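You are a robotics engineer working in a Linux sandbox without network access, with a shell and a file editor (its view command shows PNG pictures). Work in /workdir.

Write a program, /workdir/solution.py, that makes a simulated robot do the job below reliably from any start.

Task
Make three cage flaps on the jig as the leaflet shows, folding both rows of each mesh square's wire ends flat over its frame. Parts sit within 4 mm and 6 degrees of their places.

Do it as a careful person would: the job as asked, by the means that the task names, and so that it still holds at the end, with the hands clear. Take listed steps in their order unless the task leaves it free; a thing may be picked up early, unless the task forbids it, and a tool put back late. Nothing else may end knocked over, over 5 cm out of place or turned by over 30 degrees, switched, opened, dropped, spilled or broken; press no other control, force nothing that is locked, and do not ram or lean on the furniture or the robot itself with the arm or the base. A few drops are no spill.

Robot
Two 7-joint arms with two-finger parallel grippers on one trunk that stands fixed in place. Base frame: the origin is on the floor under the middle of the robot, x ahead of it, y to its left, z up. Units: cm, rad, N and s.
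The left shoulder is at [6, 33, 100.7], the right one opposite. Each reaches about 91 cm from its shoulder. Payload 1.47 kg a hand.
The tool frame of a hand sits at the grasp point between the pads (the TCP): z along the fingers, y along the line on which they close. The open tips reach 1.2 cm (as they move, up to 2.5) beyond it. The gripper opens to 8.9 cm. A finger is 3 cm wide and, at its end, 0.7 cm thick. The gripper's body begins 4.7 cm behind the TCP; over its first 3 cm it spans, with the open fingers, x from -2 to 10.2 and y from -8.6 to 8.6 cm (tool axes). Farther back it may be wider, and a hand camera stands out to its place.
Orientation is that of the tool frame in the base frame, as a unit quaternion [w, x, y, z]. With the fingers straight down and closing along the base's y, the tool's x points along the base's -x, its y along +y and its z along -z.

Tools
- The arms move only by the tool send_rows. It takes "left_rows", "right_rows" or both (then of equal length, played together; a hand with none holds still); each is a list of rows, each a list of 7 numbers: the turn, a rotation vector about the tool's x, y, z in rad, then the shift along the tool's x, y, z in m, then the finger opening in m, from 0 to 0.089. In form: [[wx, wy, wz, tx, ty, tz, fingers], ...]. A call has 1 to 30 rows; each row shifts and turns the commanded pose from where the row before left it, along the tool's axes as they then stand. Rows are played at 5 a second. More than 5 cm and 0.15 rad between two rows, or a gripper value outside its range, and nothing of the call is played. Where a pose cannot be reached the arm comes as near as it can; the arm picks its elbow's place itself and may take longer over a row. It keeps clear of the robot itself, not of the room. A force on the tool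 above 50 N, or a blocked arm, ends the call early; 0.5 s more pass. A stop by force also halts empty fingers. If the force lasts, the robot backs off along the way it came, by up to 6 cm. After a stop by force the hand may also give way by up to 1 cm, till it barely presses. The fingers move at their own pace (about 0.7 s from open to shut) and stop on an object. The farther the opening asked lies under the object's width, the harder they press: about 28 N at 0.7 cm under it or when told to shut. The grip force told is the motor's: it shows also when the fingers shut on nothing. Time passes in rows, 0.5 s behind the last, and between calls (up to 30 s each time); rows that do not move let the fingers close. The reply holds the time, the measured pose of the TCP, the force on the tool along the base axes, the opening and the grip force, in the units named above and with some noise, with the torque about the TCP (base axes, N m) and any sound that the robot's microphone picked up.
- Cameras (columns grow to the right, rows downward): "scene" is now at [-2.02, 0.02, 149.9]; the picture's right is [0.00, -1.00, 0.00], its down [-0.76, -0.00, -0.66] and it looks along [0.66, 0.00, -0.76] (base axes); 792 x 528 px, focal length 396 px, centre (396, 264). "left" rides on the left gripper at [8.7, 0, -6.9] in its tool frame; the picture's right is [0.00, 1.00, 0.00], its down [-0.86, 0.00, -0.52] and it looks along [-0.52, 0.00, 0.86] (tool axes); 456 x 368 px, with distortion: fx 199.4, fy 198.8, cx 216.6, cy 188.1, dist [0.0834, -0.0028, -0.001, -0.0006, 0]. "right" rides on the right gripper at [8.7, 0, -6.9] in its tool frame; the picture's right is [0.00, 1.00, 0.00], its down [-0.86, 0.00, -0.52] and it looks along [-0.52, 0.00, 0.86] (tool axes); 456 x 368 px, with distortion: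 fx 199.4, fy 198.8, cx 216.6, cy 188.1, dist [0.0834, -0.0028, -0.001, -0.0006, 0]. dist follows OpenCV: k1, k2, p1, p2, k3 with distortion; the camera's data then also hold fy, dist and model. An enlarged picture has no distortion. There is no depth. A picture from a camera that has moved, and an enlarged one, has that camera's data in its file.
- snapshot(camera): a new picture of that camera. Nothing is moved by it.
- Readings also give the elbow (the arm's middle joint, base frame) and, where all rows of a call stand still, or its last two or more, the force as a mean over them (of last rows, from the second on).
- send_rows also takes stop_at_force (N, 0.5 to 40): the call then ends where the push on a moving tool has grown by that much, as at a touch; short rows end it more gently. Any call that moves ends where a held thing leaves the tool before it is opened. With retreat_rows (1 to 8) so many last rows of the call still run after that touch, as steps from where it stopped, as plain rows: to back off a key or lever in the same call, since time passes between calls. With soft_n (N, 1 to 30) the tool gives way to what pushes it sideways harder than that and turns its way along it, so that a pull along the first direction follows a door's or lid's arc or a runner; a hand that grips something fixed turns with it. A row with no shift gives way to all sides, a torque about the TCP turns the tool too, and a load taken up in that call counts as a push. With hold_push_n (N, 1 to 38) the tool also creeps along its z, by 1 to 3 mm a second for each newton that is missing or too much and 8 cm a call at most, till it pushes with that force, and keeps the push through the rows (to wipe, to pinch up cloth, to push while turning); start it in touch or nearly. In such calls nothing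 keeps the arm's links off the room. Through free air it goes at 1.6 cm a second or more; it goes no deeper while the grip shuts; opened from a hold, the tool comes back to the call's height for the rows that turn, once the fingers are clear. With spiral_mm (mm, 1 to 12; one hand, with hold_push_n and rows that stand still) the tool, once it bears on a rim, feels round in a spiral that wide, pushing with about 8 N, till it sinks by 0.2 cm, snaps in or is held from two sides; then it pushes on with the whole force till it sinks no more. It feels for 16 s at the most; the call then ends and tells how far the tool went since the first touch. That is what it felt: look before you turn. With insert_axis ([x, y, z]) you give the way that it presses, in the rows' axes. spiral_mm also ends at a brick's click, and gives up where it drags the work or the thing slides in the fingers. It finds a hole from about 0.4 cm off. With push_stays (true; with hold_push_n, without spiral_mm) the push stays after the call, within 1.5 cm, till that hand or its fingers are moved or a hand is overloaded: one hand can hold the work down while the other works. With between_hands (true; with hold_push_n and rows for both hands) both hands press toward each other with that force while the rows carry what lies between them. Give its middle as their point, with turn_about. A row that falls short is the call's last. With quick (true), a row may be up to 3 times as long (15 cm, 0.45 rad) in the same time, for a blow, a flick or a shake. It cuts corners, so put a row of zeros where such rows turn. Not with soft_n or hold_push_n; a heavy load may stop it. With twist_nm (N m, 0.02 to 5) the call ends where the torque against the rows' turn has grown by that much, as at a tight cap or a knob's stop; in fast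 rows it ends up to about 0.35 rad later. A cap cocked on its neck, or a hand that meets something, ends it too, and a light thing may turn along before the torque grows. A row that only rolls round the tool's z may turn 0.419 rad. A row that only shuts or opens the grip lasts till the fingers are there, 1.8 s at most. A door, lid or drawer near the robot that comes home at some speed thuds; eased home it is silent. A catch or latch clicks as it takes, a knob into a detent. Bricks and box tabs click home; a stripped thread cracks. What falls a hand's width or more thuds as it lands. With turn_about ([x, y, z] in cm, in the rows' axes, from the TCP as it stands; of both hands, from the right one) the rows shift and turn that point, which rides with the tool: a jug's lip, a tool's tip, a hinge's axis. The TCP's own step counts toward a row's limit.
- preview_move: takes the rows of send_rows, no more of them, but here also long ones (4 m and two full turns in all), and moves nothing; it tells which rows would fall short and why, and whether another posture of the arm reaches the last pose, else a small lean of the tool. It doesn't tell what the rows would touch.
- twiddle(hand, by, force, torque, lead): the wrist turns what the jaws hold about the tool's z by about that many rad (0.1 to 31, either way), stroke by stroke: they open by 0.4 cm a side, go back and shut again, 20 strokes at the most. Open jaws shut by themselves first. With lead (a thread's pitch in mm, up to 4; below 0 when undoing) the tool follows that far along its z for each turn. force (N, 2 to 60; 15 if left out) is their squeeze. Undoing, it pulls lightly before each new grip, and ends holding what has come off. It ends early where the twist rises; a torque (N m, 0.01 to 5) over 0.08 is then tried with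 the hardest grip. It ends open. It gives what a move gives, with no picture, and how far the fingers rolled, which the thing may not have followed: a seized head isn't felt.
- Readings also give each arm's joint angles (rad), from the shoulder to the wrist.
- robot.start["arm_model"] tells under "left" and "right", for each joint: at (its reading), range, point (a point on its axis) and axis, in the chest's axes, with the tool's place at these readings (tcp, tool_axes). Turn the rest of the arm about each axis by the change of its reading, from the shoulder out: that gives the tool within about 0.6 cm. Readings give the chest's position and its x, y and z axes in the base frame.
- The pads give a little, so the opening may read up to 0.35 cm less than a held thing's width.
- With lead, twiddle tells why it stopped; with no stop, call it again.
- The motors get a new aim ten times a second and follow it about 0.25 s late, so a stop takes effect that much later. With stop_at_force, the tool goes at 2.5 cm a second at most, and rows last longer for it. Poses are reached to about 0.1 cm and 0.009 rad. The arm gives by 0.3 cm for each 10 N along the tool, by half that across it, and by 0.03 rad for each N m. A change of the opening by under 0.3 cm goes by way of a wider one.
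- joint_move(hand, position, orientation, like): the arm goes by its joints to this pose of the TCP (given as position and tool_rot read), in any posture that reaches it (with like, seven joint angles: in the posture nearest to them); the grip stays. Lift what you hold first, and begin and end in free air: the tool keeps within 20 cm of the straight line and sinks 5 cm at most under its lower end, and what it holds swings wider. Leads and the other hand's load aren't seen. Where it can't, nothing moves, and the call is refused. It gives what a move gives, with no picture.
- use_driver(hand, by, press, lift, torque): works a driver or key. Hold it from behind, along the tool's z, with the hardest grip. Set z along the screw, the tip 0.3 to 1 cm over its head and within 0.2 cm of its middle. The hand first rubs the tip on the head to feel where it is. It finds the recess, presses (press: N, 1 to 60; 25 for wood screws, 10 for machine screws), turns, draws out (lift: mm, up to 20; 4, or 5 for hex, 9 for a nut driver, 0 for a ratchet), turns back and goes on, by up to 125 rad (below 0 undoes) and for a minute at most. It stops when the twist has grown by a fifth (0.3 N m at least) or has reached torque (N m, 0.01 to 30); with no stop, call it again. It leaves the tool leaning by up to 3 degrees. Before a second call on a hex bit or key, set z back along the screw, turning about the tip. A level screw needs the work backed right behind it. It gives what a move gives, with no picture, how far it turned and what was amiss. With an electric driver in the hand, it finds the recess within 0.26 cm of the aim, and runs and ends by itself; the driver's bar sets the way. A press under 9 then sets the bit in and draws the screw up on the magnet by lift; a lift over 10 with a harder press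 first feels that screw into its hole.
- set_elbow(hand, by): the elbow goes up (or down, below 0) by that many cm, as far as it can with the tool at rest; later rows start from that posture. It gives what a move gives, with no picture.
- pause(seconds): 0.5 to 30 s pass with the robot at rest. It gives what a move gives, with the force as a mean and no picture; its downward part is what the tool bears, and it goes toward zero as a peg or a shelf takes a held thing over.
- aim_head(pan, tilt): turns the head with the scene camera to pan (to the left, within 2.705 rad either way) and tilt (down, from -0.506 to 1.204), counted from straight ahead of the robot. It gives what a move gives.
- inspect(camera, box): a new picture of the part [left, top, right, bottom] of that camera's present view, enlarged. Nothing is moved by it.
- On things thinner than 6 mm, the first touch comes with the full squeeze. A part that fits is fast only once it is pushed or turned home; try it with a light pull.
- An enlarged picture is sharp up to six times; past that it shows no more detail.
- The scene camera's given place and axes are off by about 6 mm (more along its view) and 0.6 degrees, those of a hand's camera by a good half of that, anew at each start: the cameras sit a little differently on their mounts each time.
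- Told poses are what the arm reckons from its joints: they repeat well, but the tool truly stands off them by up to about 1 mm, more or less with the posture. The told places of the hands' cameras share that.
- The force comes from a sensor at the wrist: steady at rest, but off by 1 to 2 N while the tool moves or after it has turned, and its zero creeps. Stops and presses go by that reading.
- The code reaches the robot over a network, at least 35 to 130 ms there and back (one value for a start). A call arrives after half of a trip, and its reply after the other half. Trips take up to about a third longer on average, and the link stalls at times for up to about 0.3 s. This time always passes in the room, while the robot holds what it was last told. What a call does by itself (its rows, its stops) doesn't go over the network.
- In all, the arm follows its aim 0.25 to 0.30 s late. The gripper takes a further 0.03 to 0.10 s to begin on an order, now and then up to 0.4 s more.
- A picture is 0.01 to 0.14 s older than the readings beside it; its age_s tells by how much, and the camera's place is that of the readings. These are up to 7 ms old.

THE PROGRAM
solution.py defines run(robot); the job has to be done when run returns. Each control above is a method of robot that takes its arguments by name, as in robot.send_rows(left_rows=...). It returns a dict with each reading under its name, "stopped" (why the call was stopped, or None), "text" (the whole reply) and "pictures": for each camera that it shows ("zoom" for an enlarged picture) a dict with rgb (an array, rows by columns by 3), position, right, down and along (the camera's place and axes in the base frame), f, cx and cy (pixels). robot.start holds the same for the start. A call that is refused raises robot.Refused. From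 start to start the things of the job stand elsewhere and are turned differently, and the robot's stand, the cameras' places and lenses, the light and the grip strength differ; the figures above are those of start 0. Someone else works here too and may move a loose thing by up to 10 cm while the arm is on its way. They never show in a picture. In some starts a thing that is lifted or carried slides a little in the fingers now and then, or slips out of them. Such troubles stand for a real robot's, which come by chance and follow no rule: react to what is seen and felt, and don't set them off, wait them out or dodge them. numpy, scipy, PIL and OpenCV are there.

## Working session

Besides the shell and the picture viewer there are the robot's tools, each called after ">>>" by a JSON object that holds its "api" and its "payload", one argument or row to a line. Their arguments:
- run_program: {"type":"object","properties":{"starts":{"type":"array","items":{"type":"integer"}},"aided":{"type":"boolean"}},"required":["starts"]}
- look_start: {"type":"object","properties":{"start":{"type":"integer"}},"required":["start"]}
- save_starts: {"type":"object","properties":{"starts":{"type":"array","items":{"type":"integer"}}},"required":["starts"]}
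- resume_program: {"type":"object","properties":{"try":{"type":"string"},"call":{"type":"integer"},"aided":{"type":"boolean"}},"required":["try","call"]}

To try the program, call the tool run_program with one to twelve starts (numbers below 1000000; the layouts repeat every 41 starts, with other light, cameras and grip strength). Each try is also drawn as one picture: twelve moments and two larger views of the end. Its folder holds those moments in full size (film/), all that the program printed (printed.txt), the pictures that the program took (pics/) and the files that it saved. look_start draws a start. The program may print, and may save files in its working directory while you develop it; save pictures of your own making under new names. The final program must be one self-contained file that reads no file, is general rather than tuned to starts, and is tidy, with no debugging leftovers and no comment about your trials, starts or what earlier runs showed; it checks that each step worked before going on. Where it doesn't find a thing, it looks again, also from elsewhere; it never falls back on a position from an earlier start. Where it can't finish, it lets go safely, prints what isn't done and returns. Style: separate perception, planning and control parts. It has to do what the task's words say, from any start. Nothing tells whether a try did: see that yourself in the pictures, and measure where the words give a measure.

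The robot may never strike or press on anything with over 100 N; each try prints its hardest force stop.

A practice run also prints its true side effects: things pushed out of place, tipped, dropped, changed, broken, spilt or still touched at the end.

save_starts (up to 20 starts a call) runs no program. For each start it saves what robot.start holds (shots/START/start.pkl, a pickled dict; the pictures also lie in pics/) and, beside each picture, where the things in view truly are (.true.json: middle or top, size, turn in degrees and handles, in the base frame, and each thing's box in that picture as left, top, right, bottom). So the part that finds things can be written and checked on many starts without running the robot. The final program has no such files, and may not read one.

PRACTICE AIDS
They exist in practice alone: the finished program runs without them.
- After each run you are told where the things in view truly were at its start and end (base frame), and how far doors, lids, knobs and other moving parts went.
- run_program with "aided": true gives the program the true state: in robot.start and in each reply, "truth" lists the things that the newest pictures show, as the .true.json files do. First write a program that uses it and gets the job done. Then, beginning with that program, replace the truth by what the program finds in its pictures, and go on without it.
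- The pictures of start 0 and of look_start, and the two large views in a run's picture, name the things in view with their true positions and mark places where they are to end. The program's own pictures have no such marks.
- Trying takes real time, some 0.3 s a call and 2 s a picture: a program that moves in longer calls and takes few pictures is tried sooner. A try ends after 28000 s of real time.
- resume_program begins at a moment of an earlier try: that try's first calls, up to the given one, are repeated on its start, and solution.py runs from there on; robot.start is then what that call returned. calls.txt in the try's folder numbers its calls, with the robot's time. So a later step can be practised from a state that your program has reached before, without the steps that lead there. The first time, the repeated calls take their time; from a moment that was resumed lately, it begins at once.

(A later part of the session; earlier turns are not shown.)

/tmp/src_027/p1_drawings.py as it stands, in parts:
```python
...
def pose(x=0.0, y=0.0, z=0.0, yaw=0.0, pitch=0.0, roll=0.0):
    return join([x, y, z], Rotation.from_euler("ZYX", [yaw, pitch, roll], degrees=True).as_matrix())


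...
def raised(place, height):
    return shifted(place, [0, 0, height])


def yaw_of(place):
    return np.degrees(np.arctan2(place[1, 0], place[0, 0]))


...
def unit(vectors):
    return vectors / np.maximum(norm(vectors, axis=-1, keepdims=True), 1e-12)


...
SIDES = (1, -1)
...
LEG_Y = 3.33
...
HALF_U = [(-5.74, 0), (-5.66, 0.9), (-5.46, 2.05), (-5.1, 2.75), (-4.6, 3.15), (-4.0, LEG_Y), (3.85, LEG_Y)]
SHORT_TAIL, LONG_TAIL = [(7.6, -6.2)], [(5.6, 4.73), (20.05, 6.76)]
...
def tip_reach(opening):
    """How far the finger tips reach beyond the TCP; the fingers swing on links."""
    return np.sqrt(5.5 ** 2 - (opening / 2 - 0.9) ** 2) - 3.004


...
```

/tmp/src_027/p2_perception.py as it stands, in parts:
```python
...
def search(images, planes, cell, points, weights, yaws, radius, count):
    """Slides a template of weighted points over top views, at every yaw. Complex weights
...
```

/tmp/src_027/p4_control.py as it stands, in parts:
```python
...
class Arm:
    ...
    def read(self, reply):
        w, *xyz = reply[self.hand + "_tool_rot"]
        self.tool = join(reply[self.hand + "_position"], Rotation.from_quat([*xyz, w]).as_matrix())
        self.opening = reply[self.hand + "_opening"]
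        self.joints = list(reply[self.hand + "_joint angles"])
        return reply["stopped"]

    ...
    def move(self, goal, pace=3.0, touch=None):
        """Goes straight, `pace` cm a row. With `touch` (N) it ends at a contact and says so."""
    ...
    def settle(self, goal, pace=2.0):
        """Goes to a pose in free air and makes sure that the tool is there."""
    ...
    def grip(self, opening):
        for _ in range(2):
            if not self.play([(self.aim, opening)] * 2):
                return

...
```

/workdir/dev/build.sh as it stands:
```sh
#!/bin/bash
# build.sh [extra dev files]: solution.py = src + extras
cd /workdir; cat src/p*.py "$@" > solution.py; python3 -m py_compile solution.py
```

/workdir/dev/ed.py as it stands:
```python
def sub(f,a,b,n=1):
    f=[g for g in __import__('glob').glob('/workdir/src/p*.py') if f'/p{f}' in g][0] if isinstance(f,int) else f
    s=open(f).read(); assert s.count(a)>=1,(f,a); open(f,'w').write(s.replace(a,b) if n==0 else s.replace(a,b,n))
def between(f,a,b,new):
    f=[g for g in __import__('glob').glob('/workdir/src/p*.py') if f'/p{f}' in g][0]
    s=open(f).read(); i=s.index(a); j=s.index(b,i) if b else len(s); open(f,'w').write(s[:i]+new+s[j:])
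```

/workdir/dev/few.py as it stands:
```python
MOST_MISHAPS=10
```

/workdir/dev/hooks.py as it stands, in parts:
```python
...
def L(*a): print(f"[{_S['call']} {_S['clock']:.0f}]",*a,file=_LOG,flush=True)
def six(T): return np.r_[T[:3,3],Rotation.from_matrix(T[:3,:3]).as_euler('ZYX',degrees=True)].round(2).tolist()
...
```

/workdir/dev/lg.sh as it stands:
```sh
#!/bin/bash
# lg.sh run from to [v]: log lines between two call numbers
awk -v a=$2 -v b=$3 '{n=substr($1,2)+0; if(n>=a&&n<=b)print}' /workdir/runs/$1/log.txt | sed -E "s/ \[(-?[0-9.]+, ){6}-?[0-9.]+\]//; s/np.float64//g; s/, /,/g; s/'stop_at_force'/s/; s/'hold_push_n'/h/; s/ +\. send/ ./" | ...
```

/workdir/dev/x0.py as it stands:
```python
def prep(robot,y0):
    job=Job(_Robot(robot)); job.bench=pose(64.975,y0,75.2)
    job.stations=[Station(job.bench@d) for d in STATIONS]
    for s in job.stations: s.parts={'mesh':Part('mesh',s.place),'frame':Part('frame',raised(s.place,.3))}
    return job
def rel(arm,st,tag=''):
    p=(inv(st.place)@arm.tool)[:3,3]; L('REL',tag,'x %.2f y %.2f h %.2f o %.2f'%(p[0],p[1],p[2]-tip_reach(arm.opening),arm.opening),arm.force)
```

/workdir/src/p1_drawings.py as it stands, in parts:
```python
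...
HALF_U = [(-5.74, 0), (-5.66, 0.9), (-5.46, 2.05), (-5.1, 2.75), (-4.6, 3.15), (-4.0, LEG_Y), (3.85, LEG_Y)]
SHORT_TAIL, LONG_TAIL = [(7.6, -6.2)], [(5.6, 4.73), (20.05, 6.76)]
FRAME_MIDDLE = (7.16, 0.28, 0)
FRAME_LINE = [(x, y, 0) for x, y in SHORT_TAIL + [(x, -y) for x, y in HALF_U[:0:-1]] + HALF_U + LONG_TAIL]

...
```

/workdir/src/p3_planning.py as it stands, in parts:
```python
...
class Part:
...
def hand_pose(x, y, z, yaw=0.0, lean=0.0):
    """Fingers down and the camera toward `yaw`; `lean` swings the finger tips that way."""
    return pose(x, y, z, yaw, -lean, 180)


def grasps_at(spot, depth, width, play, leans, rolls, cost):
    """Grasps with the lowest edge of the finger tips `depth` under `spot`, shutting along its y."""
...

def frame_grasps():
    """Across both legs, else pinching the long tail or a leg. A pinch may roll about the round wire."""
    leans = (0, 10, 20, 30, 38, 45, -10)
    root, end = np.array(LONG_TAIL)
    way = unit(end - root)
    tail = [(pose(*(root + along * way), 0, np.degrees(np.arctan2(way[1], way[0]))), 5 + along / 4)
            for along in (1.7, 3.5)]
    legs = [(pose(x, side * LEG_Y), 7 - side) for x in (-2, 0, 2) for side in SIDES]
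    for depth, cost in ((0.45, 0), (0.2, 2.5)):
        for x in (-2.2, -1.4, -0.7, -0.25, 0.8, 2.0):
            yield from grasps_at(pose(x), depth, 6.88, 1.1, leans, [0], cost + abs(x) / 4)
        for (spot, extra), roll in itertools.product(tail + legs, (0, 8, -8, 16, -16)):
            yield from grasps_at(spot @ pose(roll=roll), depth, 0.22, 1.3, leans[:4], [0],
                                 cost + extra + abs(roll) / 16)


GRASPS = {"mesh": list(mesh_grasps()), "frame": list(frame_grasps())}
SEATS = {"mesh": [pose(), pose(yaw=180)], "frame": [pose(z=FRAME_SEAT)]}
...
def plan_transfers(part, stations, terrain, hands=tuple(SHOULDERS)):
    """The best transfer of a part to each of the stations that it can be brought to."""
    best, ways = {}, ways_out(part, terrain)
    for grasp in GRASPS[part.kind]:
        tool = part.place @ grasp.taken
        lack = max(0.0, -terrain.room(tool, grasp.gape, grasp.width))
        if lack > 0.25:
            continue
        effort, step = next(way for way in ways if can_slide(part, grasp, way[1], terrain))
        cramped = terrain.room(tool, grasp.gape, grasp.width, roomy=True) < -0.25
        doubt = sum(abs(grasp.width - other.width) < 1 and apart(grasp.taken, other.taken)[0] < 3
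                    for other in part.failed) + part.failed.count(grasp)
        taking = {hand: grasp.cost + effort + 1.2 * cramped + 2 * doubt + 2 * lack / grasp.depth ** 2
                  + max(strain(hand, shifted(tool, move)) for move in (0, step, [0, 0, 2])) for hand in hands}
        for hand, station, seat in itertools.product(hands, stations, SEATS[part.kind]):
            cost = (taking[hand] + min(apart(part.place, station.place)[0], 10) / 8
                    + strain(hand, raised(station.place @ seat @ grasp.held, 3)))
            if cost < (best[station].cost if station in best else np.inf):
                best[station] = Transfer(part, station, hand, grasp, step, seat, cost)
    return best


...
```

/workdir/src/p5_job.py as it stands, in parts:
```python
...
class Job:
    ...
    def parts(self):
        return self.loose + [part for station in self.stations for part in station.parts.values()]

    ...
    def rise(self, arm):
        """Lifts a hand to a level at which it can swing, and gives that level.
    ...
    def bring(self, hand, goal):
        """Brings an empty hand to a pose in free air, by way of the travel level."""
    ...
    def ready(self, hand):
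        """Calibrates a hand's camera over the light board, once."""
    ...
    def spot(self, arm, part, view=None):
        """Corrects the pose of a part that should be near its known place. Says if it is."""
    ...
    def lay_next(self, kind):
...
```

```bash
cd /workdir && cat > dev/x21.py <<'E'
def run(robot):
    job=prep(robot,-5)
    left=robot.start['left_position'][2]<100
    for st in (job.stations[1:] if left else job.stations[2:]): st.parts.pop('frame')
    for a in job.arms.values(): job.rise(a)
    for job.mishaps in range(6):
        try:
            while any('frame' not in st.parts for st in job.stations): job.lay_next('frame')
            break
        except Mishap as e: print(e); L('MISHAP',e)
E
bash dev/build.sh dev/hooks.py dev/few.py dev/x0.py dev/x21.py
```

```text
(no output)
```

>>> {"api": "resume_program", "payload": {
  "try": "030_start68",
  "call": 226
}}

```text
start 68: the program ran to its end; ended at 432 s after 147 calls; force stops 0; side effects: none; picture: runs/031_start68/film.png
truly, at the start (base frame, cm): pronged mesh square middle [59.0, 22.0, 75.4], turned -90.0 degrees; bent flap frame middle [79.1, 32.3, 77.3], turned -90.0 degrees; pronged mesh square middle [61.4, 33.6, 75.4], turned -135.0 degrees; bent flap frame middle [79.1, -30.7, 77.3], turned -90.0 degrees; pronged mesh square middle [57.8, -42.6, 75.4], turned 83.0 degrees; bent flap frame middle [79.1, -42.4, 77.3], turned -90.0 degrees; flap jig middle [68.5, -4.3, 77.1], turned -90.0 degrees; row of wire ends middle [59.0, 25.6, 76.1], turned to -0.0 degrees (shut -30.0, open 105.0); row of wire ends middle [59.0, 18.4, 76.1], turned to 0.0 degrees (shut -30.0, open 105.0); cage flap job board middle [78.5, -5.0, 75.6], turned -90.0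 degrees
truly, at the end (base frame, cm): pronged mesh square middle [65.1, -4.9, 78.4], turned -91.0 degrees; bent flap frame middle [71.9, 19.9, 76.0], turned -87.0 degrees; pronged mesh square middle [65.0, 7.6, 78.4], turned -90.0 degrees; bent flap frame middle [72.1, -17.4, 78.5], turned -90.0 degrees; pronged mesh square middle [65.0, -17.5, 78.4], turned 90.0 degrees; bent flap frame middle [72.1, -4.7, 78.5], turned -91.0 degrees; row of wire ends middle [65.0, 11.2, 79.1], turned to 0.0 degrees (shut -30.0, open 105.0); row of wire ends middle [65.0, 4.0, 79.1], turned to -0.0 degrees (shut -30.0, open 105.0); row of wire ends middle [65.1, -1.3, 79.1], turned to 0.0 degrees (shut -30.0, open 105.0); flap jig middle [68.5, -4.2, 77.1], turned -90.0 degrees; row of wire ends middle [65.0, -8.5, 79.1], turned to 0.0 degrees (shut -30.0, open 105.0); cage flap job board middle [78.5, -5.0, 75.6], turned -90.0 degrees; leaflet middle [95.8, -1.0, 88.5], turned -90.0 degrees
truly, parts that move: row of wire ends turns from -30 (shut) to 105 (open) degrees: -0 at the start, -0 to -0 on the way, 0 at the end; row of wire ends turns from -30 (shut) to 105 (open) degrees: 0 at the start, 0 to 0 on the way, 0 at the end; row of wire ends turns from -30 (shut) to 105 (open) degrees: 0 at the start, 0 to 0 on the way, 0 at the end; row of wire ends turns from -30 (shut) to 105 (open) degrees: 0 at the start, 0 to 0 on the way, 0 at the end; row of wire ends turns from -30 (shut) to 105 (open) degrees: 0 at the start, 0 to 0 on the way, 0 at the end; row of wire ends turns from -30 (shut) to 105 (open) degrees: 0 at the start, 0 to 0 on the way, -0 at the end; row of wire ends turns from -30 (shut) to 105 (open) degrees: 0 at the start, 0 to 0 on the way, 0 at the end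; row of wire ends turns from -30 (shut) to 105 (open) degrees: 0 at the start, 0 to 0 on the way, 0 at the end
the fingers missed the frame
the fingers missed the frame
the fingers missed the frame
the fingers missed the frame
the fingers missed the frame
the fingers missed the frame
```

>>> {"api": "resume_program", "payload": {
  "try": "030_start47",
  "call": 225
}}

```text
start 47: the program ran to its end; ended at 324 s after 62 calls; force stops 0; side effects: none; picture: runs/032_start47/film.png
truly, at the start (base frame, cm): pronged mesh square middle [55.9, 28.2, 75.4], turned -172.0 degrees; bent flap frame middle [79.1, 32.3, 77.3], turned -90.0 degrees; pronged mesh square middle [67.7, 23.4, 75.4], turned -4.0 degrees; bent flap frame middle [79.1, -30.7, 77.3], turned -90.0 degrees; pronged mesh square middle [59.6, -42.3, 75.4], turned 38.0 degrees; bent flap frame middle [79.1, -42.4, 77.3], turned -90.0 degrees
truly, at the end (base frame, cm): pronged mesh square middle [65.1, 7.5, 78.4], turned -90.0 degrees; bent flap frame middle [72.2, 7.7, 78.5], turned -91.0 degrees; pronged mesh square middle [65.0, -4.9, 78.4], turned 91.0 degrees; bent flap frame middle [72.1, -17.3, 78.5], turned -90.0 degrees; pronged mesh square middle [65.0, -17.5, 78.4], turned 90.0 degrees; bent flap frame middle [72.0, -4.5, 78.5], turned -89.0 degrees; row of wire ends middle [65.0, -13.9, 79.1], turned to 0.0 degrees (shut -30.0, open 105.0); row of wire ends middle [65.1, -21.1, 79.1], turned to 0.0 degrees (shut -30.0, open 105.0); row of wire ends middle [65.0, -8.5, 79.1], turned to 0.1 degrees (shut -30.0, open 105.0); flap jig middle [68.5, -4.3, 77.1], turned -90.0 degrees; cage flap job board middle [78.5, -5.0, 75.6], turned -90.0 degrees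; leaflet middle [95.8, -1.0, 88.5], turned -90.0 degrees
truly, parts that move: row of wire ends turns from -30 (shut) to 105 (open) degrees: 0 at the start, 0 to 0 on the way, 0 at the end; row of wire ends turns from -30 (shut) to 105 (open) degrees: 0 at the start, 0 to 0 on the way, 0 at the end; row of wire ends turns from -30 (shut) to 105 (open) degrees: 0.1 at the start, 0.1 to 0.1 on the way, 0.1 at the end; row of wire ends turns from -30 (shut) to 105 (open) degrees: 0 at the start, 0 to 0 on the way, 0 at the end; row of wire ends turns from -30 (shut) to 105 (open) degrees: 0 at the start, 0 to 0 on the way, 0 at the end; row of wire ends turns from -30 (shut) to 105 (open) degrees: 0 at the start, 0 to 0 on the way, 0 at the end; row of wire ends turns from -30 (shut) to 105 (open) degrees: 0.1 at the start, 0.1 to 0.1 on the way, 0.1 at the end
```

```bash
cd /workdir && grep -a -h -E -A3 "MISHAP|lined" runs/031_start68/log.txt runs/032_start47/log.txt | sed -E 's/ \[(-?[0-9.]+, ){6}-?[0-9.]+\]//; s/, /,/g; s/np.float64//' | cut -c1-150; grep -a -h LAID runs/031_start68/log.txt runs/032_start47/log.txt
```

```text
[24 280] lined ('left','frame',[65.02,19.89,75.9,0.21],'->',(7.5),'w',6.88,[0.08,0.0,1.91,0.0,10.0,-0.0],4.84,[0.0,0.0])
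[25 282]    . send l 7 {'stop_at_force': 4} [64.94,20.2,77.84] F [-0.3,0.4,-0.6] o 7.96 0.1 
[26 283]    . send l 2  [65.15,20.28,78.02] F [0.7,1.7,2.6] o 6.44 1.4 
[27 284]    . send l 4  [65.04,20.13,86.21] F [-0.5,0.1,-0.6] o 6.36 0.1 
--
[31 288] MISHAP the fingers missed the frame
[31 288] plan ('left','frame',[65.09,19.88,75.92,0.47],'->',(7.5),'w',6.88,[0.8,0.0,1.67,0.0,0.0,-0.0],5.99,[0.0,0.0])
[32 294]    . join l 0  [65.91,20.14,86.21] F [0.0,0.3,0.2] o 8.89 0.0 
[33 295]    . send l 2  [65.78,20.11,83.63] F [-0.3,0.1,-0.4] o 8.89 0.1 
--
[38 298] lined ('left','frame',[65.07,19.79,75.87,0.3],'->',(7.5),'w',6.88,[2.0,0.0,1.67,0.0,0.0,-0.0],7.12,[0.0,0.0])
[39 300]    . send l 7 {'stop_at_force': 4} [67.02,20.0,77.53] F [0.0,-0.1,-0.4] o 7.96 0.1 
[40 302]    . send l 2  [67.15,19.96,77.87] F [0.2,-0.1,4.2] o 6.4 1.6 
[41 303]    . send l 4  [67.03,19.97,86.27] F [-0.3,-0.3,-0.3] o 6.36 0.2 
--
[45 307] MISHAP the fingers missed the frame
[46 313]    . join l 0  [31.98,33.01,117.76] F [-0.3,0.2,0.1] o 8.89 0.1 
[51 313] survey 16 [('frame',[65.1,19.63,75.96,0.42]),('frame',[72.07,-31.09,77.31,-0.15])]
[51 313] plan ('left','frame',[65.1,19.63,75.96,0.42],'->',(7.5),'w',0.22,[2.0,3.05,1.97,0.0,0.0,8.0],9.53,[0.0,0.0])
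--
[58 322] lined ('left','frame',[65.07,19.51,75.9,0.21],'->',(7.5),'w',0.22,[2.0,3.02,2.22,0.0,0.0,8.0],10.5,[0.0,0.0])
[59 324]    . send l 7 {'stop_at_force': 4} [67.02,22.85,77.77] F [-0.4,0.2,1.3] o 1.56 0.1 
[60 326]    . send l 2  [67.1,22.84,77.93] F [1.4,-0.2,3.7] o 0.0 22.8 
[61 326]    . send l 4  [67.25,22.79,79.99] F [1.1,-0.5,2.8] o 0.0 22.8 stopped in row 3 (left hand): the held thing left the tool; the commanded pose
--
[66 332] MISHAP the fingers missed the frame
[66 332] plan ('right','frame',[72.07,-31.09,77.31,-0.15],'->',(-17.5),'w',6.88,[-0.25,0.0,1.42,0.0,0.0,-0.0],1.33,[0.0,0.0])
[67 338]    . join l 0  [32.02,32.98,117.68] F [-0.4,0.4,-0.4] o 8.89 0.2 
[68 341]    . join r 0  [60.96,-33.99,86.16] F [0.3,0.4,0.2] o 8.89 0.1 
--
[79 351] lined ('right','frame',[71.87,-30.97,77.32,0.32],'->',(-17.5),'w',6.88,[-0.25,0.0,1.42,0.0,0.0,-0.0],1.33,[0.0,0.0])
[80 354]    . send r 7 {'stop_at_force': 4} [71.59,-30.97,78.73] F [0.0,0.1,0.5] o 7.96 0.0 
[81 355]    . send r 2  [71.58,-30.96,78.74] F [-0.1,0.2,0.4] o 6.9 16.3 
[82 356]    . send r 3 {'stop_at_force': 6} [71.55,-30.94,80.23] F [0.2,0.0,-0.2] o 6.9 15.6 
--
[109 383] lined ('left','frame',[65.08,19.5,75.91,0.32],'->',(7.5),'w',0.22,[1.17,-2.61,2.5,5.73,-19.19,-16.97],13.85,[0.0,0.0])
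[110 385]    . send l 7 {'stop_at_force': 4} [66.23,17.23,78.74] F [0.4,0.1,0.1] o 1.56 0.1 
[111 386]    . send l 2  [66.21,17.28,78.74] F [0.1,-0.2,0.2] o 0.0 22.8 
[112 388]    . send l 4  [66.13,17.25,86.18] F [0.2,0.0,0.0] o 0.0 22.7 
--
[116 392] MISHAP the fingers missed the frame
[116 392] plan ('left','frame',[64.96,19.46,75.96,3.61],'->',(7.5),'w',0.22,[6.91,4.6,2.19,6.59,-9.9,8.12],9.68,[0.0,0.0])
[117 397]    . join l 0  [71.5,24.74,86.14] F [0.4,0.4,-0.1] o 8.89 0.1 
[118 398]    . send l 2  [71.51,24.79,83.6] F [0.2,0.5,0.1] o 8.89 0.2 
--
[126 404] lined ('left','frame',[64.91,19.37,75.86,3.52],'->',(7.5),'w',0.22,[1.58,2.99,2.44,-1.41,-9.9,8.12],15.84,[0.0,0.0])
[127 406]    . send l 7 {'stop_at_force': 4} [66.2,22.79,77.97] F [1.3,-0.6,1.4] o 1.56 0.1 
[128 408]    . send l 2  [66.24,22.79,78.12] F [0.5,-0.1,4.6] o 0.0 22.6 
[129 409]    . send l 4  [66.22,22.74,86.22] F [0.8,-0.5,-0.2] o 0.0 23.1 
--
[133 413] MISHAP the fingers missed the frame
[133 413] plan ('left','frame',[64.95,19.44,75.94,3.67],'->',(7.5),'w',0.22,[6.91,4.6,2.19,6.59,-9.9,8.12],9.74,[0.0,0.0])
[134 418]    . join l 0  [71.5,24.77,86.12] F [0.5,-0.3,0.1] o 8.89 0.1 
[135 419]    . send l 2  [71.48,24.73,83.64] F [0.8,-0.2,-0.3] o 8.89 0.0 
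--
[140 423] lined ('left','frame',[64.92,19.35,75.85,3.55],'->',(7.5),'w',0.22,[6.91,4.57,2.44,6.59,-9.9,8.12],15.56,[0.0,0.0])
[141 425]    . send l 7 {'stop_at_force': 4} [71.55,24.64,77.97] F [-1.1,0.0,2.4] o 1.48 0.0 
[142 426]    . send l 2  [71.58,24.69,78.05] F [0.0,-0.2,3.7] o 0.0 22.6 
[143 427]    . send l 4  [71.51,24.62,86.13] F [0.0,0.0,0.0] o 0.0 22.9 
--
[147 432] MISHAP the fingers missed the frame
--
[37 298] lined ('right','frame',[65.01,-27.85,76.39,1.02],'->',(-17.5),'w',0.22,[8.69,4.85,2.19,6.59,-9.9,8.12],8.73,[0.0,0.0])
[38 300]    . send r 7 {'stop_at_force': 4} [73.28,-22.58,79.23] F [0.2,-0.1,1.5] o 1.52 0.0 
[39 301]    . send r 2  [73.28,-22.6,79.16] F [0.1,0.6,0.8] o 0.2 24.2 
[40 302]    . send r 4 {'stop_at_force': 6} [73.24,-22.57,80.68] F [-0.1,-0.3,-0.3] o 0.2 23.7 
[97 370] LAID frame [-0.02, -0.08, 0.29, -0.32, 0.02, 0.08]
[62 324] LAID frame [-0.05, -0.07, 0.29, 0.17, -0.07, -0.17]
```

```bash
cd /workdir && cat > dev/x22.py <<'E'
def run(robot):
    job=prep(robot,-5)
    for st in job.stations[1:]: st.parts.pop('frame')
    for a in job.arms.values(): job.rise(a)
    job.ready('left'); part=Part('frame',pose(65.05,19.87,75.9,0.2,-1.16,-7.45)); job.loose=[part]
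    root, end = np.array(LONG_TAIL); way = unit(end - root)
    for push,lean in ((0.3,0),(0.6,0),(0.3,25),(0.6,25)):
        sp=part.place@pose(*(root+2.5*way),0,8)
        arm=job.bring('left',hand_pose(*sp[:2,3],81,yaw_of(sp))); arm.grip(8.9); job.spot(arm,part)
        sp=part.place@pose(*(root+2.5*way),0,8); L('TEST',push,lean,six(sp))
        g=hand_pose(*sp[:2,3],75.2+1.5*np.sin(np.radians(lean)),yaw_of(sp),lean)@pose(z=-tip_reach(1.2))
        arm.asked=1.2; arm.settle(raised(g,.7)); arm.move(raised(g,-0.6),0.1,touch=2); t=arm.tool; L('touch',(t-g)[2,3])
        arm.move(raised(t,-push),0.2); arm.grip(1.2); arm.grip(0); arm.move(raised(t,1),0.3); L('held',arm.opening)
        if arm.opening>.1: arm.move(raised(t,0.05),0.3)
        arm.grip(1.2); arm.move(raised(t,3))
E
bash dev/build.sh dev/hooks.py dev/few.py dev/x0.py dev/x22.py
```

```text
(no output)
```

>>> {"api": "resume_program", "payload": {
  "try": "030_start68",
  "call": 226
}}

```text
start 68: the program ran to its end; ended at 334 s after 65 calls; force stops 0; side effects: none; picture: runs/033_start68/film.png
truly, at the start (base frame, cm): pronged mesh square middle [59.0, 22.0, 75.4], turned -90.0 degrees; bent flap frame middle [79.1, 32.3, 77.3], turned -90.0 degrees; pronged mesh square middle [61.4, 33.6, 75.4], turned -135.0 degrees; bent flap frame middle [79.1, -30.7, 77.3], turned -90.0 degrees; pronged mesh square middle [57.8, -42.6, 75.4], turned 83.0 degrees; bent flap frame middle [79.1, -42.4, 77.3], turned -90.0 degrees; flap jig middle [68.5, -4.3, 77.1], turned -90.0 degrees; row of wire ends middle [59.0, 25.6, 76.1], turned to -0.0 degrees (shut -30.0, open 105.0); row of wire ends middle [59.0, 18.4, 76.1], turned to 0.0 degrees (shut -30.0, open 105.0); cage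 flap job board middle [78.5, -5.0, 75.6], turned -90.0 degrees
truly, at the end (base frame, cm): pronged mesh square middle [65.1, -4.9, 78.4], turned -91.0 degrees; bent flap frame middle [72.1, 20.4, 75.9], turned -89.0 degrees; pronged mesh square middle [65.0, 7.6, 78.4], turned -90.0 degrees; bent flap frame middle [79.1, -30.7, 77.3], turned -90.0 degrees; pronged mesh square middle [65.0, -17.6, 78.4], turned 90.0 degrees; bent flap frame middle [72.1, -4.7, 78.5], turned -91.0 degrees; row of wire ends middle [65.0, 11.2, 79.1], turned to -0.0 degrees (shut -30.0, open 105.0); row of wire ends middle [65.0, 4.0, 79.1], turned to 0.0 degrees (shut -30.0, open 105.0); row of wire ends middle [65.1, -1.3, 79.1], turned to 0.0 degrees (shut -30.0, open 105.0); flap jig middle [68.5, -4.3, 77.1], turned -90.0 degrees; cage flap job board middle [78.5, -5.0, 75.6], turned -90.0 degrees; row of wire ends middle [65.0, -8.5, 79.1], turned to 0.0 degrees (shut -30.0, open 105.0); leaflet middle [95.8, -1.0, 88.5], turned -90.0 degrees
truly, parts that move: row of wire ends turns from -30 (shut) to 105 (open) degrees: -0 at the start, -0 to -0 on the way, -0 at the end; row of wire ends turns from -30 (shut) to 105 (open) degrees: 0 at the start, 0 to 0 on the way, 0 at the end; row of wire ends turns from -30 (shut) to 105 (open) degrees: 0 at the start, 0 to 0 on the way, -0 at the end; row of wire ends turns from -30 (shut) to 105 (open) degrees: -0 at the start, -0 to -0 on the way, 0 at the end; row of wire ends turns from -30 (shut) to 105 (open) degrees: 0 at the start, 0 to 0 on the way, 0 at the end; row of wire ends turns from -30 (shut) to 105 (open) degrees: 0 at the start, 0 to 0 on the way, 0 at the end
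```

```bash
cd /workdir && W=110 bash dev/lg.sh 033_start68 10 100 | grep -v -E "o 8\.8"
```

```text
[10 267]    . join l 0  [73.1,24.95,86.17] F [-0.6,-0.4,0.2] o 5.97 0.0 
[11 268] . l 3  [73.09,24.9,80.95] F [0.1,-0.7,0.4] o 5.97 0.2 
[14 271]  spot 2 True [65.05,19.94,75.86,0.28,-1.19,-7.18] inhand  
[14 271] TEST 0.3 0 [73.11,25.02,75.4,8.21,-0.18,-7.28]
[15 273] . l 3  [73.18,25.04,78.43] F [-0.2,-0.6,0.0] o 1.17 0.1 
[16 275] . l 13 {s: 2} [73.16,25.03,77.72] F [-0.6,0.3,0.8] o 1.17 0.0 stopped in row 10 (left hand): the forc
[16 275] touch 0.03218791290160539
[17 276] . l 2  [73.18,25.02,77.71] F [-2.8,0.4,4.6] o 1.21 0.2 
[18 277] . l 2  [73.19,25.02,77.71] F [-2.8,0.4,4.7] o 1.21 0.0 
[19 278] . l 2  [73.21,25.07,77.78] F [-2.3,0.7,6.7] o 0.0 22.2 
[20 280] . l 5  [73.06,24.95,77.84] F [-0.3,-0.4,1.3] o 0.0 21.2 stopped in row 3 (left hand): the held thing 
[21 282] . l 3  [73.22,25.1,78.6] F [-0.2,0.1,0.1] o 0.0 21.8 
[21 282] held 0.0
[22 283] . l 2  [73.23,25.19,78.62] F [0.1,0.1,0.3] o 1.21 0.0 
[23 284] . l 2  [73.19,25.13,80.69] F [0.2,0.0,0.3] o 1.21 0.1 
[24 284] . l 1  [73.2,25.14,80.86] F [-0.3,0.5,0.0] o 1.21 0.0 
[27 287]  spot 3 True [64.99,20.1,75.81,0.24,-1.15,-7.06] inhand  
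[27 287] TEST 0.6 0 [73.05,25.17,75.35,8.18,-0.16,-7.15]
[28 288] . l 3  [73.09,25.32,78.3] F [0.3,0.1,-0.4] o 1.21 0.0 
[29 289] . l 2  [73.06,25.09,78.37] F [-0.2,0.3,0.3] o 1.21 0.1 
[30 292] . l 13 {s: 2} [73.04,25.1,77.74] F [0.0,0.0,0.4] o 1.21 0.0 stopped in row 9 (left hand): the force o
[30 292] touch 0.05218791290160141
[31 293] . l 3  [73.08,25.09,77.73] F [-4.1,0.6,8.5] o 1.21 0.1 
[32 294] . l 2  [73.08,25.09,77.73] F [-3.9,0.5,8.7] o 1.21 0.1 
[33 295] . l 2  [73.22,25.08,77.75] F [-0.7,0.2,9.0] o 0.0 22.0 
[34 296] . l 6  [72.99,25.09,77.92] F [-0.4,0.2,-0.1] o 0.0 22.9 stopped in row 5 (left hand): the held thing 
[35 298] . l 3  [73.0,25.11,78.73] F [-0.1,0.2,-0.1] o 0.0 23.5 
[35 298] held 0.0
[36 299] . l 2  [73.01,25.11,78.74] F [0.1,0.4,0.0] o 1.21 0.0 
[37 300] . l 2  [73.09,25.13,80.72] F [-0.2,-0.3,0.1] o 1.21 0.1 
[38 300] . l 1  [73.07,25.22,80.95] F [0.0,-0.1,-0.2] o 1.21 0.0 
[41 303]  spot 4 True [64.94,20.14,75.83,-0.13,-1.15,-7.04] inhand  
[41 303] TEST 0.3 25 [73.04,25.16,75.37,7.81,-0.16,-7.13]
[42 305] . l 5  [72.0,25.06,78.82] F [-0.3,-0.1,0.2] o 1.17 0.2 
[43 307] . l 13 {s: 2} [72.04,25.05,78.14] F [0.2,-0.1,0.2] o 1.17 0.0 stopped in row 8 (left hand): the force
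[43 307] touch 0.0513491401677868
[44 308] . l 2  [72.05,25.04,78.14] F [-2.4,0.5,4.6] o 1.17 0.0 
[45 309] . l 2  [72.05,25.04,78.14] F [-2.4,0.6,4.5] o 1.17 0.1 
[46 310] . l 2  [72.15,25.04,78.19] F [-0.5,0.5,5.4] o 0.0 22.2 
[47 312] . l 5  [71.92,25.06,78.28] F [-0.1,-0.3,0.5] o 0.0 23.5 stopped in row 4 (left hand): the held thing 
[48 313] . l 3  [72.04,25.05,79.17] F [-0.4,0.0,0.0] o 0.0 22.7 
[48 313] held 0.0
[49 314] . l 2  [72.05,25.04,79.17] F [-0.4,-0.1,0.1] o 1.21 0.1 
[50 315] . l 2  [72.09,25.04,81.21] F [-0.1,-0.2,0.1] o 1.21 0.1 
[51 316] . l 3  [72.12,25.04,86.28] F [-0.2,0.1,0.1] o 1.21 0.0 
[52 318]    . join l 0  [73.09,25.15,86.21] F [0.3,0.2,-0.2] o 1.21 0.0 
[53 319] . l 3  [72.99,25.16,80.96] F [0.0,0.0,-0.3] o 1.21 0.1 
[56 322]  spot 5 True [64.96,20.19,75.82,0.25,-1.13,-6.97] inhand  
[56 322] TEST 0.6 25 [73.02,25.27,75.36,8.19,-0.15,-7.06]
[57 323] . l 5  [71.98,25.06,78.81] F [-0.2,-0.3,-0.2] o 1.17 0.0 
[58 325] . l 13 {s: 2} [72.0,25.12,78.16] F [0.2,-0.2,0.2] o 1.17 0.0 stopped in row 8 (left hand): the force 
[58 325] touch 0.07134914016778282
[59 326] . l 3  [72.05,25.11,78.15] F [-4.2,0.6,8.3] o 1.17 0.1 
[60 328] . l 2  [72.04,25.1,78.13] F [-4.2,0.5,8.4] o 1.17 0.0 
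[61 329] . l 2  [72.18,25.1,78.17] F [-1.0,0.2,8.0] o 0.0 22.3 
[62 330] . l 6  [71.91,25.14,78.36] F [0.1,-0.1,0.3] o 0.0 22.6 stopped in row 5 (left hand): the held thing l
[63 332] . l 3  [72.01,25.12,79.18] F [-0.3,-0.2,0.2] o 0.0 22.8 
[63 332] held 0.0
[64 333] . l 2  [72.01,25.11,79.18] F [-0.1,-0.2,0.0] o 1.21 0.1 
[65 334] . l 2  [72.06,25.13,81.21] F [-0.2,0.4,0.1] o 1.21 0.1 
```

```bash
cd /workdir && grep -a -H "MISHAP" runs/02[2-7]*/log.txt | grep -v 027_start47 | sed 's/runs\///; s/.log.txt//' | cut -c1-130; python3 - <<'E'
import re,glob,numpy as np
for f in sorted(glob.glob('/workdir/runs/02[2-7]*/log.txt')+glob.glob('/workdir/runs/030*/log.txt')):
    p=None;ih=None
    for l in open(f,errors='ignore'):
        m=re.search(r"(plan|lined) \('\w+', '(\w+)', (\[.*?\])",l)
        if m:
            v=np.array(eval(m[3])); kind=m[2]; ih=None
            if m[1]=='plan': p=v
            elif np.linalg.norm((v-p)[:2])>1: print(f.split('/')[3],'moved',m[2],p,v)
        m=re.search(r"inhand (\[.*?\])",l)
        if m:
            v=np.array(eval(m[1]))
            if ih is not None:
                d=v-ih; d[3:]=(d[3:]+180)%360-180
                if np.linalg.norm(d[:3])>.25 or abs(d[3:]).max()>2.5: print(f.split('/')[3],l[:10],'slid',kind,d.round(1))
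            ih=v
E
```

```text
022_start11:[64 74] MISHAP in line_up stopped (right hand): the arm was blocked (forearm on something outside); the commanded pose
022_start11:[65 77] MISHAP in sweep stopped (right hand): the arm was blocked (forearm on something outside); the commanded pose i
022_start11:[66 79] MISHAP in line_up stopped (right hand): the arm was blocked (forearm on something outside); the commanded pose
022_start11:[71 86] MISHAP in line_up stopped (right hand): the arm was blocked (forearm on something outside); the commanded pose
022_start11:[76 92] MISHAP in line_up stopped (right hand): the arm was blocked (forearm on something outside); the commanded pose
022_start11:[81 99] MISHAP in line_up stopped (right hand): the arm was blocked (forearm on something outside); the commanded pose
022_start11:[86 105] MISHAP in line_up stopped (right hand): the arm was blocked (forearm on something outside); the commanded pos
022_start11:[91 112] MISHAP in line_up stopped (right hand): the arm was blocked (forearm on something outside); the commanded pos
022_start11:[96 120] MISHAP in line_up stopped (right hand): the arm was blocked (forearm on something outside); the commanded pos
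022_start11:[101 127] MISHAP in line_up stopped (right hand): the arm was blocked (forearm on something outside); the commanded po
022_start11:[106 134] MISHAP in line_up stopped (right hand): the arm was blocked (forearm on something outside); the commanded po
022_start9:[70 79] MISHAP in line_up the mesh is no longer where it was
024_start25:[105 138] MISHAP in line_up the mesh is no longer where it was
024_start52:[201 230] MISHAP in watch a mesh has come off its place
024_start52:[295 328] MISHAP in fold a row of wire ends does not lie flat
025_start26:[105 116] MISHAP in lay the mesh did not drop into its place
025_start26:[137 151] MISHAP in lay the mesh did not drop into its place
025_start26:[169 185] MISHAP in lay the mesh did not drop into its place
025_start26:[201 220] MISHAP in lay the mesh did not drop into its place
025_start26:[233 254] MISHAP in lay the mesh did not drop into its place
025_start26:[265 288] MISHAP in lay the mesh did not drop into its place
025_start26:[297 323] MISHAP in lay the mesh did not drop into its place
025_start26:[329 357] MISHAP in lay the mesh did not drop into its place
025_start26:[361 392] MISHAP in lay the mesh did not drop into its place
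025_start26:[452 495] MISHAP in line_up the frame is no longer where it was
025_start52:[70 77] MISHAP in line_up the mesh is no longer where it was
026_start57:[118 144] MISHAP in step the mesh is not in the hand
026_start57:[282 347] MISHAP in check a row of wire ends does not show
022_start16 [149 189]  slid frame [ 0.   0.   0.2  0.   0.1 -3.2]
024_start11 moved mesh [71.85 -7.45 75.22 70.67] [ 71.89 -13.54  75.16  71.11]
024_start11 [138 166]  slid frame [-0.  -0.   0.1  0.2  0.2 -2.8]
024_start19 moved frame [ 71.77 -37.63  77.33  -0.39] [ 73.04 -38.15  77.35   2.14]
024_start20 [142 179]  slid frame [-0.  -0.   0.2  0.2  2.6  2.5]
024_start22 moved mesh [ 65.64  40.77  75.17 157.08] [ 66.68  41.54  73.85 156.81]
024_start22 [158 200]  slid frame [-0.   0.   0.1  0.1  1.8  2.7]
024_start24 [117 142]  slid mesh [-0.2 -0.  -0.2 -0.2  5.7 -0.6]
024_start48 [81 87]  s slid mesh [ 0.   0.1 -0.6 -0.   0.  -0.2]
024_start48 [112 122]  slid mesh [-0.   0.  -0.3  0.1  0.1  0.2]
024_start52 moved mesh [ 44.24 -47.77  78.22 -45.13] [ 46.68 -44.47  78.24 -60.82]
025_start25 [52 61]  s slid mesh [-0.1 -0.  -0.1 -0.5 -3.4  0. ]
025_start26 moved mesh [78.67 33.53 75.24 93.06] [ 81.5   31.56  75.14 103.01]
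025_start42 [199 246]  slid frame [ 0.  -0.   0.1 -0.  -0.2 -2.7]
027_start53 [52 62]  s slid mesh [-0.  -0.1 -0.5  0.3  0.4  0.3]
027_start57 [56 70]  s slid mesh [-0.1  0.1 -0.4 -0.1  0.5  0.4]
027_start61 [143 170]  slid frame [ 0.  -0.   0.2 -0.1  0.5 -2.8]
027_start63 moved mesh [ 65.75  41.16  75.17 156.69] [ 66.76  41.7   73.98 157.28]
030_start47 moved mesh [ 59.62 -42.46  75.2  127.88] [ 59.4  -37.21  75.19 132.67]
030_start64 moved mesh [59.92 23.67 75.23 46.58] [58.15 22.35 76.05 45.16]
030_start66 [162 196]  slid frame [ 0.  -0.1  0.1 -0.2 -0.1 -3.4]
030_start66 [189 229]  slid frame [0.  0.  0.2 0.2 2.6 3.3]
030_start83 moved mesh [56.59 25.61 75.25 59.29] [58.59 19.63 75.2  62.53]
```

```bash
cd /workdir && python3 - <<'E'
exec(open('/workdir/dev/ed.py').read())
between(3,"def frame_grasps():","GRASPS = {",'''def along_wire(ends, distance):
    """The pose so far along a straight piece of the frame, with x along the wire."""
    x, y = np.subtract(ends[1], ends[0])
    return pose(*ends[0], 0, np.degrees(np.arctan2(y, x))) @ pose(distance)


def frame_grasps():
    """Across both legs, else pinching a tail or a leg. A pinch may roll about the round wire."""
    leans = (0, 10, 20, 30, 38, 45, -10)
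    pinches = ([(along_wire(LONG_TAIL, distance), 5 + distance / 4) for distance in (1.7, 3.5)]
               + [(along_wire(HALF_U[-1:] * np.array([1, -1]).tolist() and SHORT_TAIL, 4.2), 8)]
               + [(pose(x, side * LEG_Y), 7 - side) for x in (-2, 0, 2) for side in SIDES])
    for depth, cost in ((0.45, 0), (0.28, 2.5)):
        for x in (-2.2, -1.4, -0.7, -0.25, 0.8, 2.0):
            yield from grasps_at(pose(x), depth, 6.88, 1.1, leans, [0], cost + abs(x) / 4)
        for (spot, extra), roll in itertools.product(pinches, (0, 8, -8, 16, -16)):
            yield from grasps_at(spot @ pose(roll=roll), depth, 0.22, 1.3, leans[:4], [0],
                                 cost + extra + abs(roll) / 16)


''')
sub(3,"HALF_U[-1:] * np.array([1, -1]).tolist() and SHORT_TAIL","SHORT_TAIL")
sub(1,"SHORT_TAIL, LONG_TAIL = [(7.6, -6.2)],","SHORT_TAIL, LONG_TAIL = [(3.85, -LEG_Y), (7.6, -6.2)],")
sub(1,"for x, y in SHORT_TAIL + [","for x, y in SHORT_TAIL[1:] + [")
sub(3,"2 * lack / grasp.depth ** 2","1.3 * lack / grasp.depth ** 3")
E
bash dev/build.sh dev/hooks.py dev/few.py dev/x0.py dev/x21.py
```

```text
(no output)
```

>>> {"api": "resume_program", "payload": {
  "try": "030_start68",
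  "call": 226
}}

```text
start 68: the program ran to its end; ended at 462 s after 174 calls; force stops 0; side effects: none; picture: runs/034_start68/film.png
truly, at the start (base frame, cm): pronged mesh square middle [59.0, 22.0, 75.4], turned -90.0 degrees; bent flap frame middle [79.1, 32.3, 77.3], turned -90.0 degrees; pronged mesh square middle [61.4, 33.6, 75.4], turned -135.0 degrees; bent flap frame middle [79.1, -30.7, 77.3], turned -90.0 degrees; pronged mesh square middle [57.8, -42.6, 75.4], turned 83.0 degrees; bent flap frame middle [79.1, -42.4, 77.3], turned -90.0 degrees; flap jig middle [68.5, -4.3, 77.1], turned -90.0 degrees; row of wire ends middle [59.0, 25.6, 76.1], turned to -0.0 degrees (shut -30.0, open 105.0); row of wire ends middle [59.0, 18.4, 76.1], turned to 0.0 degrees (shut -30.0, open 105.0); cage flap job board middle [78.5, -5.0, 75.6], turned -90.0 degrees
truly, at the end (base frame, cm): pronged mesh square middle [65.1, -4.9, 78.4], turned -91.0 degrees; bent flap frame middle [71.9, 8.1, 78.5], turned -88.0 degrees; pronged mesh square middle [65.0, 7.5, 78.4], turned -88.0 degrees; bent flap frame middle [72.1, -17.3, 78.5], turned -90.0 degrees; pronged mesh square middle [65.0, -17.5, 78.4], turned 90.0 degrees; bent flap frame middle [72.1, -4.7, 78.5], turned -91.0 degrees; row of wire ends middle [64.9, 11.1, 79.1], turned to -0.0 degrees (shut -30.0, open 105.0); row of wire ends middle [65.1, 3.9, 79.1], turned to 0.0 degrees (shut -30.0, open 105.0); row of wire ends middle [65.1, -1.3, 79.1], turned to 0.0 degrees (shut -30.0, open 105.0); flap jig middle [68.5, -4.2, 77.1], turned -90.0 degrees; row of wire ends middle [65.0, -8.5, 79.1], turned to 0.0 degrees (shut -30.0, open 105.0); row of wire ends middle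 [65.0, -13.9, 79.1], turned to -0.0 degrees (shut -30.0, open 105.0); cage flap job board middle [78.5, -5.0, 75.6], turned -90.0 degrees; leaflet middle [95.8, -1.0, 88.5], turned -90.0 degrees
truly, parts that move: row of wire ends turns from -30 (shut) to 105 (open) degrees: -0 at the start, -0 to -0 on the way, -0 at the end; row of wire ends turns from -30 (shut) to 105 (open) degrees: 0 at the start, 0 to 0 on the way, 0 at the end; row of wire ends turns from -30 (shut) to 105 (open) degrees: 0 at the start, 0 to 0 on the way, -0 at the end; row of wire ends turns from -30 (shut) to 105 (open) degrees: -0 at the start, -0 to -0 on the way, 0 at the end; row of wire ends turns from -30 (shut) to 105 (open) degrees: 0 at the start, 0 to 0 on the way, 0 at the end; row of wire ends turns from -30 (shut) to 105 (open) degrees: 0 at the start, 0 to 0 on the way, 0 at the end; row of wire ends turns from -30 (shut) to 105 (open) degrees: 0 at the start, 0 to 0 on the way, -0 at the end; row of wire ends turns from -30 (shut) to 105 (open) degrees: 0 at the start, 0 to 0 on the way, 0 at the end
stopped in row 4 (left hand): the held thing left the tool; the commanded pose is now the measured one
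the fingers missed the frame
the fingers missed the frame
the fingers met something beside the frame
the fingers met something beside the frame
the frame did not drop into its place
```

```bash
cd /workdir && W=150 bash dev/lg.sh 034_start68 22 75
```

```text
[22 278] . l 2  [63.82,19.6,86.2] F [-0.3,-0.5,-0.1] o 8.89 0.1 
[23 279]    . join l 0  [66.09,20.12,86.24] F [-0.5,-1.5,0.2] o 8.89 0.2 
[24 280] . l 2  [66.17,20.15,83.72] F [-0.1,-1.0,0.0] o 8.89 0.1 
[25 281] . l 4  [66.13,20.16,79.51] F [-0.3,-0.3,-0.1] o 7.96 0.0 
[27 282]  spot 8 True [65.03,19.9,75.89,0.23,-1.17,-7.4] inhand  
[27 282] lined ('left','frame',[65.03,19.9,75.89,0.23],'->',(7.5),'w',6.88,[1.13,0.0,1.66,0.0,10.0,-0.0],7.18,[0.0,0.0])
[28 284] . l 7 {s: 4} [66.14,20.02,77.6] F [-0.5,-0.3,1.2] o 8.0 0.8 
[29 285] . l 2  [66.29,19.87,78.07] F [-0.7,-2.4,6.7] o 6.59 4.4 
[30 287] . l 5 {s: 6} [66.11,20.03,78.26] F [0.0,0.0,0.2] o 6.4 0.1 stopped in row 4 (left hand): the held thing left the tool; the commanded pose is 
[31 288] . l 4  [66.16,20.04,86.24] F [0.1,0.3,0.1] o 6.4 0.2 
[32 290]    . join l 0  [60.13,20.95,93.76] F [0.0,-0.2,0.8] o 6.4 0.0 
[33 291] . l 2  [60.18,20.93,93.78] F [0.2,-0.2,0.6] o 8.89 0.1 
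[35 292] sweep 9 [('frame',[65.11,19.67,75.96,1.73,-1.5,-6.99])] 
[35 292] MISHAP stopped in row 4 (left hand): the held thing left the tool; the commanded pose is now the measured one
[35 292] plan ('right','frame',[72.06,-31.1,77.31,-0.16],'->',(-17.5),'w',6.88,[-0.25,0.0,1.42,0.0,0.0,-0.0],1.33,[0.0,0.0])
[36 298]    . join l 0  [31.97,33.05,117.72] F [-0.1,0.4,0.3] o 8.89 0.1 
[37 301]    . join r 0  [60.96,-34.04,86.16] F [-0.1,0.0,0.0] o 8.89 0.1 
[38 302] . r 2  [60.96,-34.01,86.16] F [0.2,0.0,0.4] o 5.97 0.1 
[41 305]    . join r 0  [71.82,-31.11,86.18] F [-0.1,0.1,0.2] o 5.97 0.1 
[42 306] . r 2  [71.79,-31.1,83.71] F [0.1,0.0,0.2] o 5.97 0.0 
[43 308] . r 2  [71.8,-31.1,83.7] F [0.1,0.2,0.2] o 8.89 0.1 
[45 309]  spot 11 True [71.87,-31.0,77.32,0.31,0.49,0.16] inhand  
[46 310] . r 3  [71.64,-31.0,80.72] F [-0.1,-0.1,-0.1] o 7.96 0.0 
[48 311]  spot 12 True [71.9,-30.99,77.27,0.32,0.51,0.11] inhand  
[48 311] lined ('right','frame',[71.9,-30.99,77.27,0.32],'->',(-17.5),'w',6.88,[-0.25,0.0,1.42,0.0,0.0,-0.0],1.33,[0.0,0.0])
[49 313] . r 7 {s: 4} [71.64,-30.98,78.67] F [-0.1,0.3,0.2] o 7.96 0.0 
[50 314] . r 2  [71.65,-30.97,78.71] F [0.0,0.2,0.0] o 6.9 16.6 
[51 316] . r 4 {s: 6} [71.63,-30.95,80.21] F [-0.2,0.2,-0.1] o 6.9 16.6 
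[52 317] . r 3  [71.65,-30.96,82.42] F [0.2,0.0,-0.4] o 6.9 16.3 
[54 318]  spot 13 True [71.87,-30.93,80.94,0.24,0.38,-0.09] inhand [0.24,0.03,-1.43,-0.11,-0.08,-0.09] 
[55 320] . r 5  [64.69,-30.92,82.37] F [-0.1,0.4,0.0] o 6.9 17.0 
[56 322] . r 8  [64.7,-17.53,82.23] F [-0.1,0.0,0.0] o 6.9 16.1 
[58 323]  watch 14 [64.94,-17.52,78.16,0.3,0.37,-0.0]
[58 323]  spot 14 True [64.98,-17.55,80.82,0.24,-0.05,-0.08] inhand [0.28,-0.0,-1.42,0.01,-0.05,-0.08] 
[59 324] . r 2  [64.75,-17.52,81.7] F [0.1,-0.1,0.2] o 6.9 16.4 
[61 325]  watch 15 [64.96,-17.53,78.15,0.38,0.37,-0.01]
[61 325]  spot 15 True [65.02,-17.55,80.28,0.23,0.42,-0.11] inhand [0.28,-0.03,-1.44,0.01,-0.04,-0.11] 
[62 326] . r 2  [64.75,-17.52,81.72] F [-0.1,0.0,0.2] o 7.57 0.0 
[63 328] . r 4  [64.8,-17.55,83.89] F [0.1,-0.2,0.3] o 7.57 0.0 
[64 329] . r 2  [64.81,-17.55,83.9] F [0.0,-0.2,0.0] o 8.89 0.0 
[66 330]  watch 16 [64.92,-17.51,78.21,0.38,0.32,-0.01]
[66 330]  spot 16 True [64.92,-17.54,78.5,0.23,0.35,0.05] inhand  
[66 330] LAID frame [0.0,-0.02,0.29,-0.15,0.04,0.06]
[66 330] plan ('left','frame',[65.11,19.67,75.96,1.73],'->',(7.5),'w',0.22,[2.0,3.05,1.97,0.0,0.0,8.0],10.22,[0.0,0.0])
[67 331] . r 2  [64.81,-17.56,86.16] F [0.1,0.1,0.3] o 8.89 0.0 
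[68 334]    . join r 0  [32.07,-32.94,117.74] F [0.1,-0.3,0.3] o 8.89 0.1 
[69 336]    . join l 0  [66.94,23.04,86.18] F [-0.1,0.2,0.4] o 8.89 0.0 
[70 337] . l 2  [66.93,23.03,83.64] F [-0.3,0.4,0.3] o 8.89 0.1 
[72 338]  spot 17 True [65.08,19.59,75.87,1.56,-1.26,-7.54] inhand  
[73 340] . l 4  [66.88,22.94,79.58] F [-0.3,0.6,0.3] o 1.56 0.1 
[75 341]  spot 18 True [65.07,19.55,75.87,1.53,-1.23,-7.37] inhand  
[75 341] lined ('left','frame',[65.07,19.55,75.87,1.53],'->',(7.5),'w',0.22,[2.0,3.03,2.14,0.0,0.0,8.0],16.14,[0.0,0.0])
```

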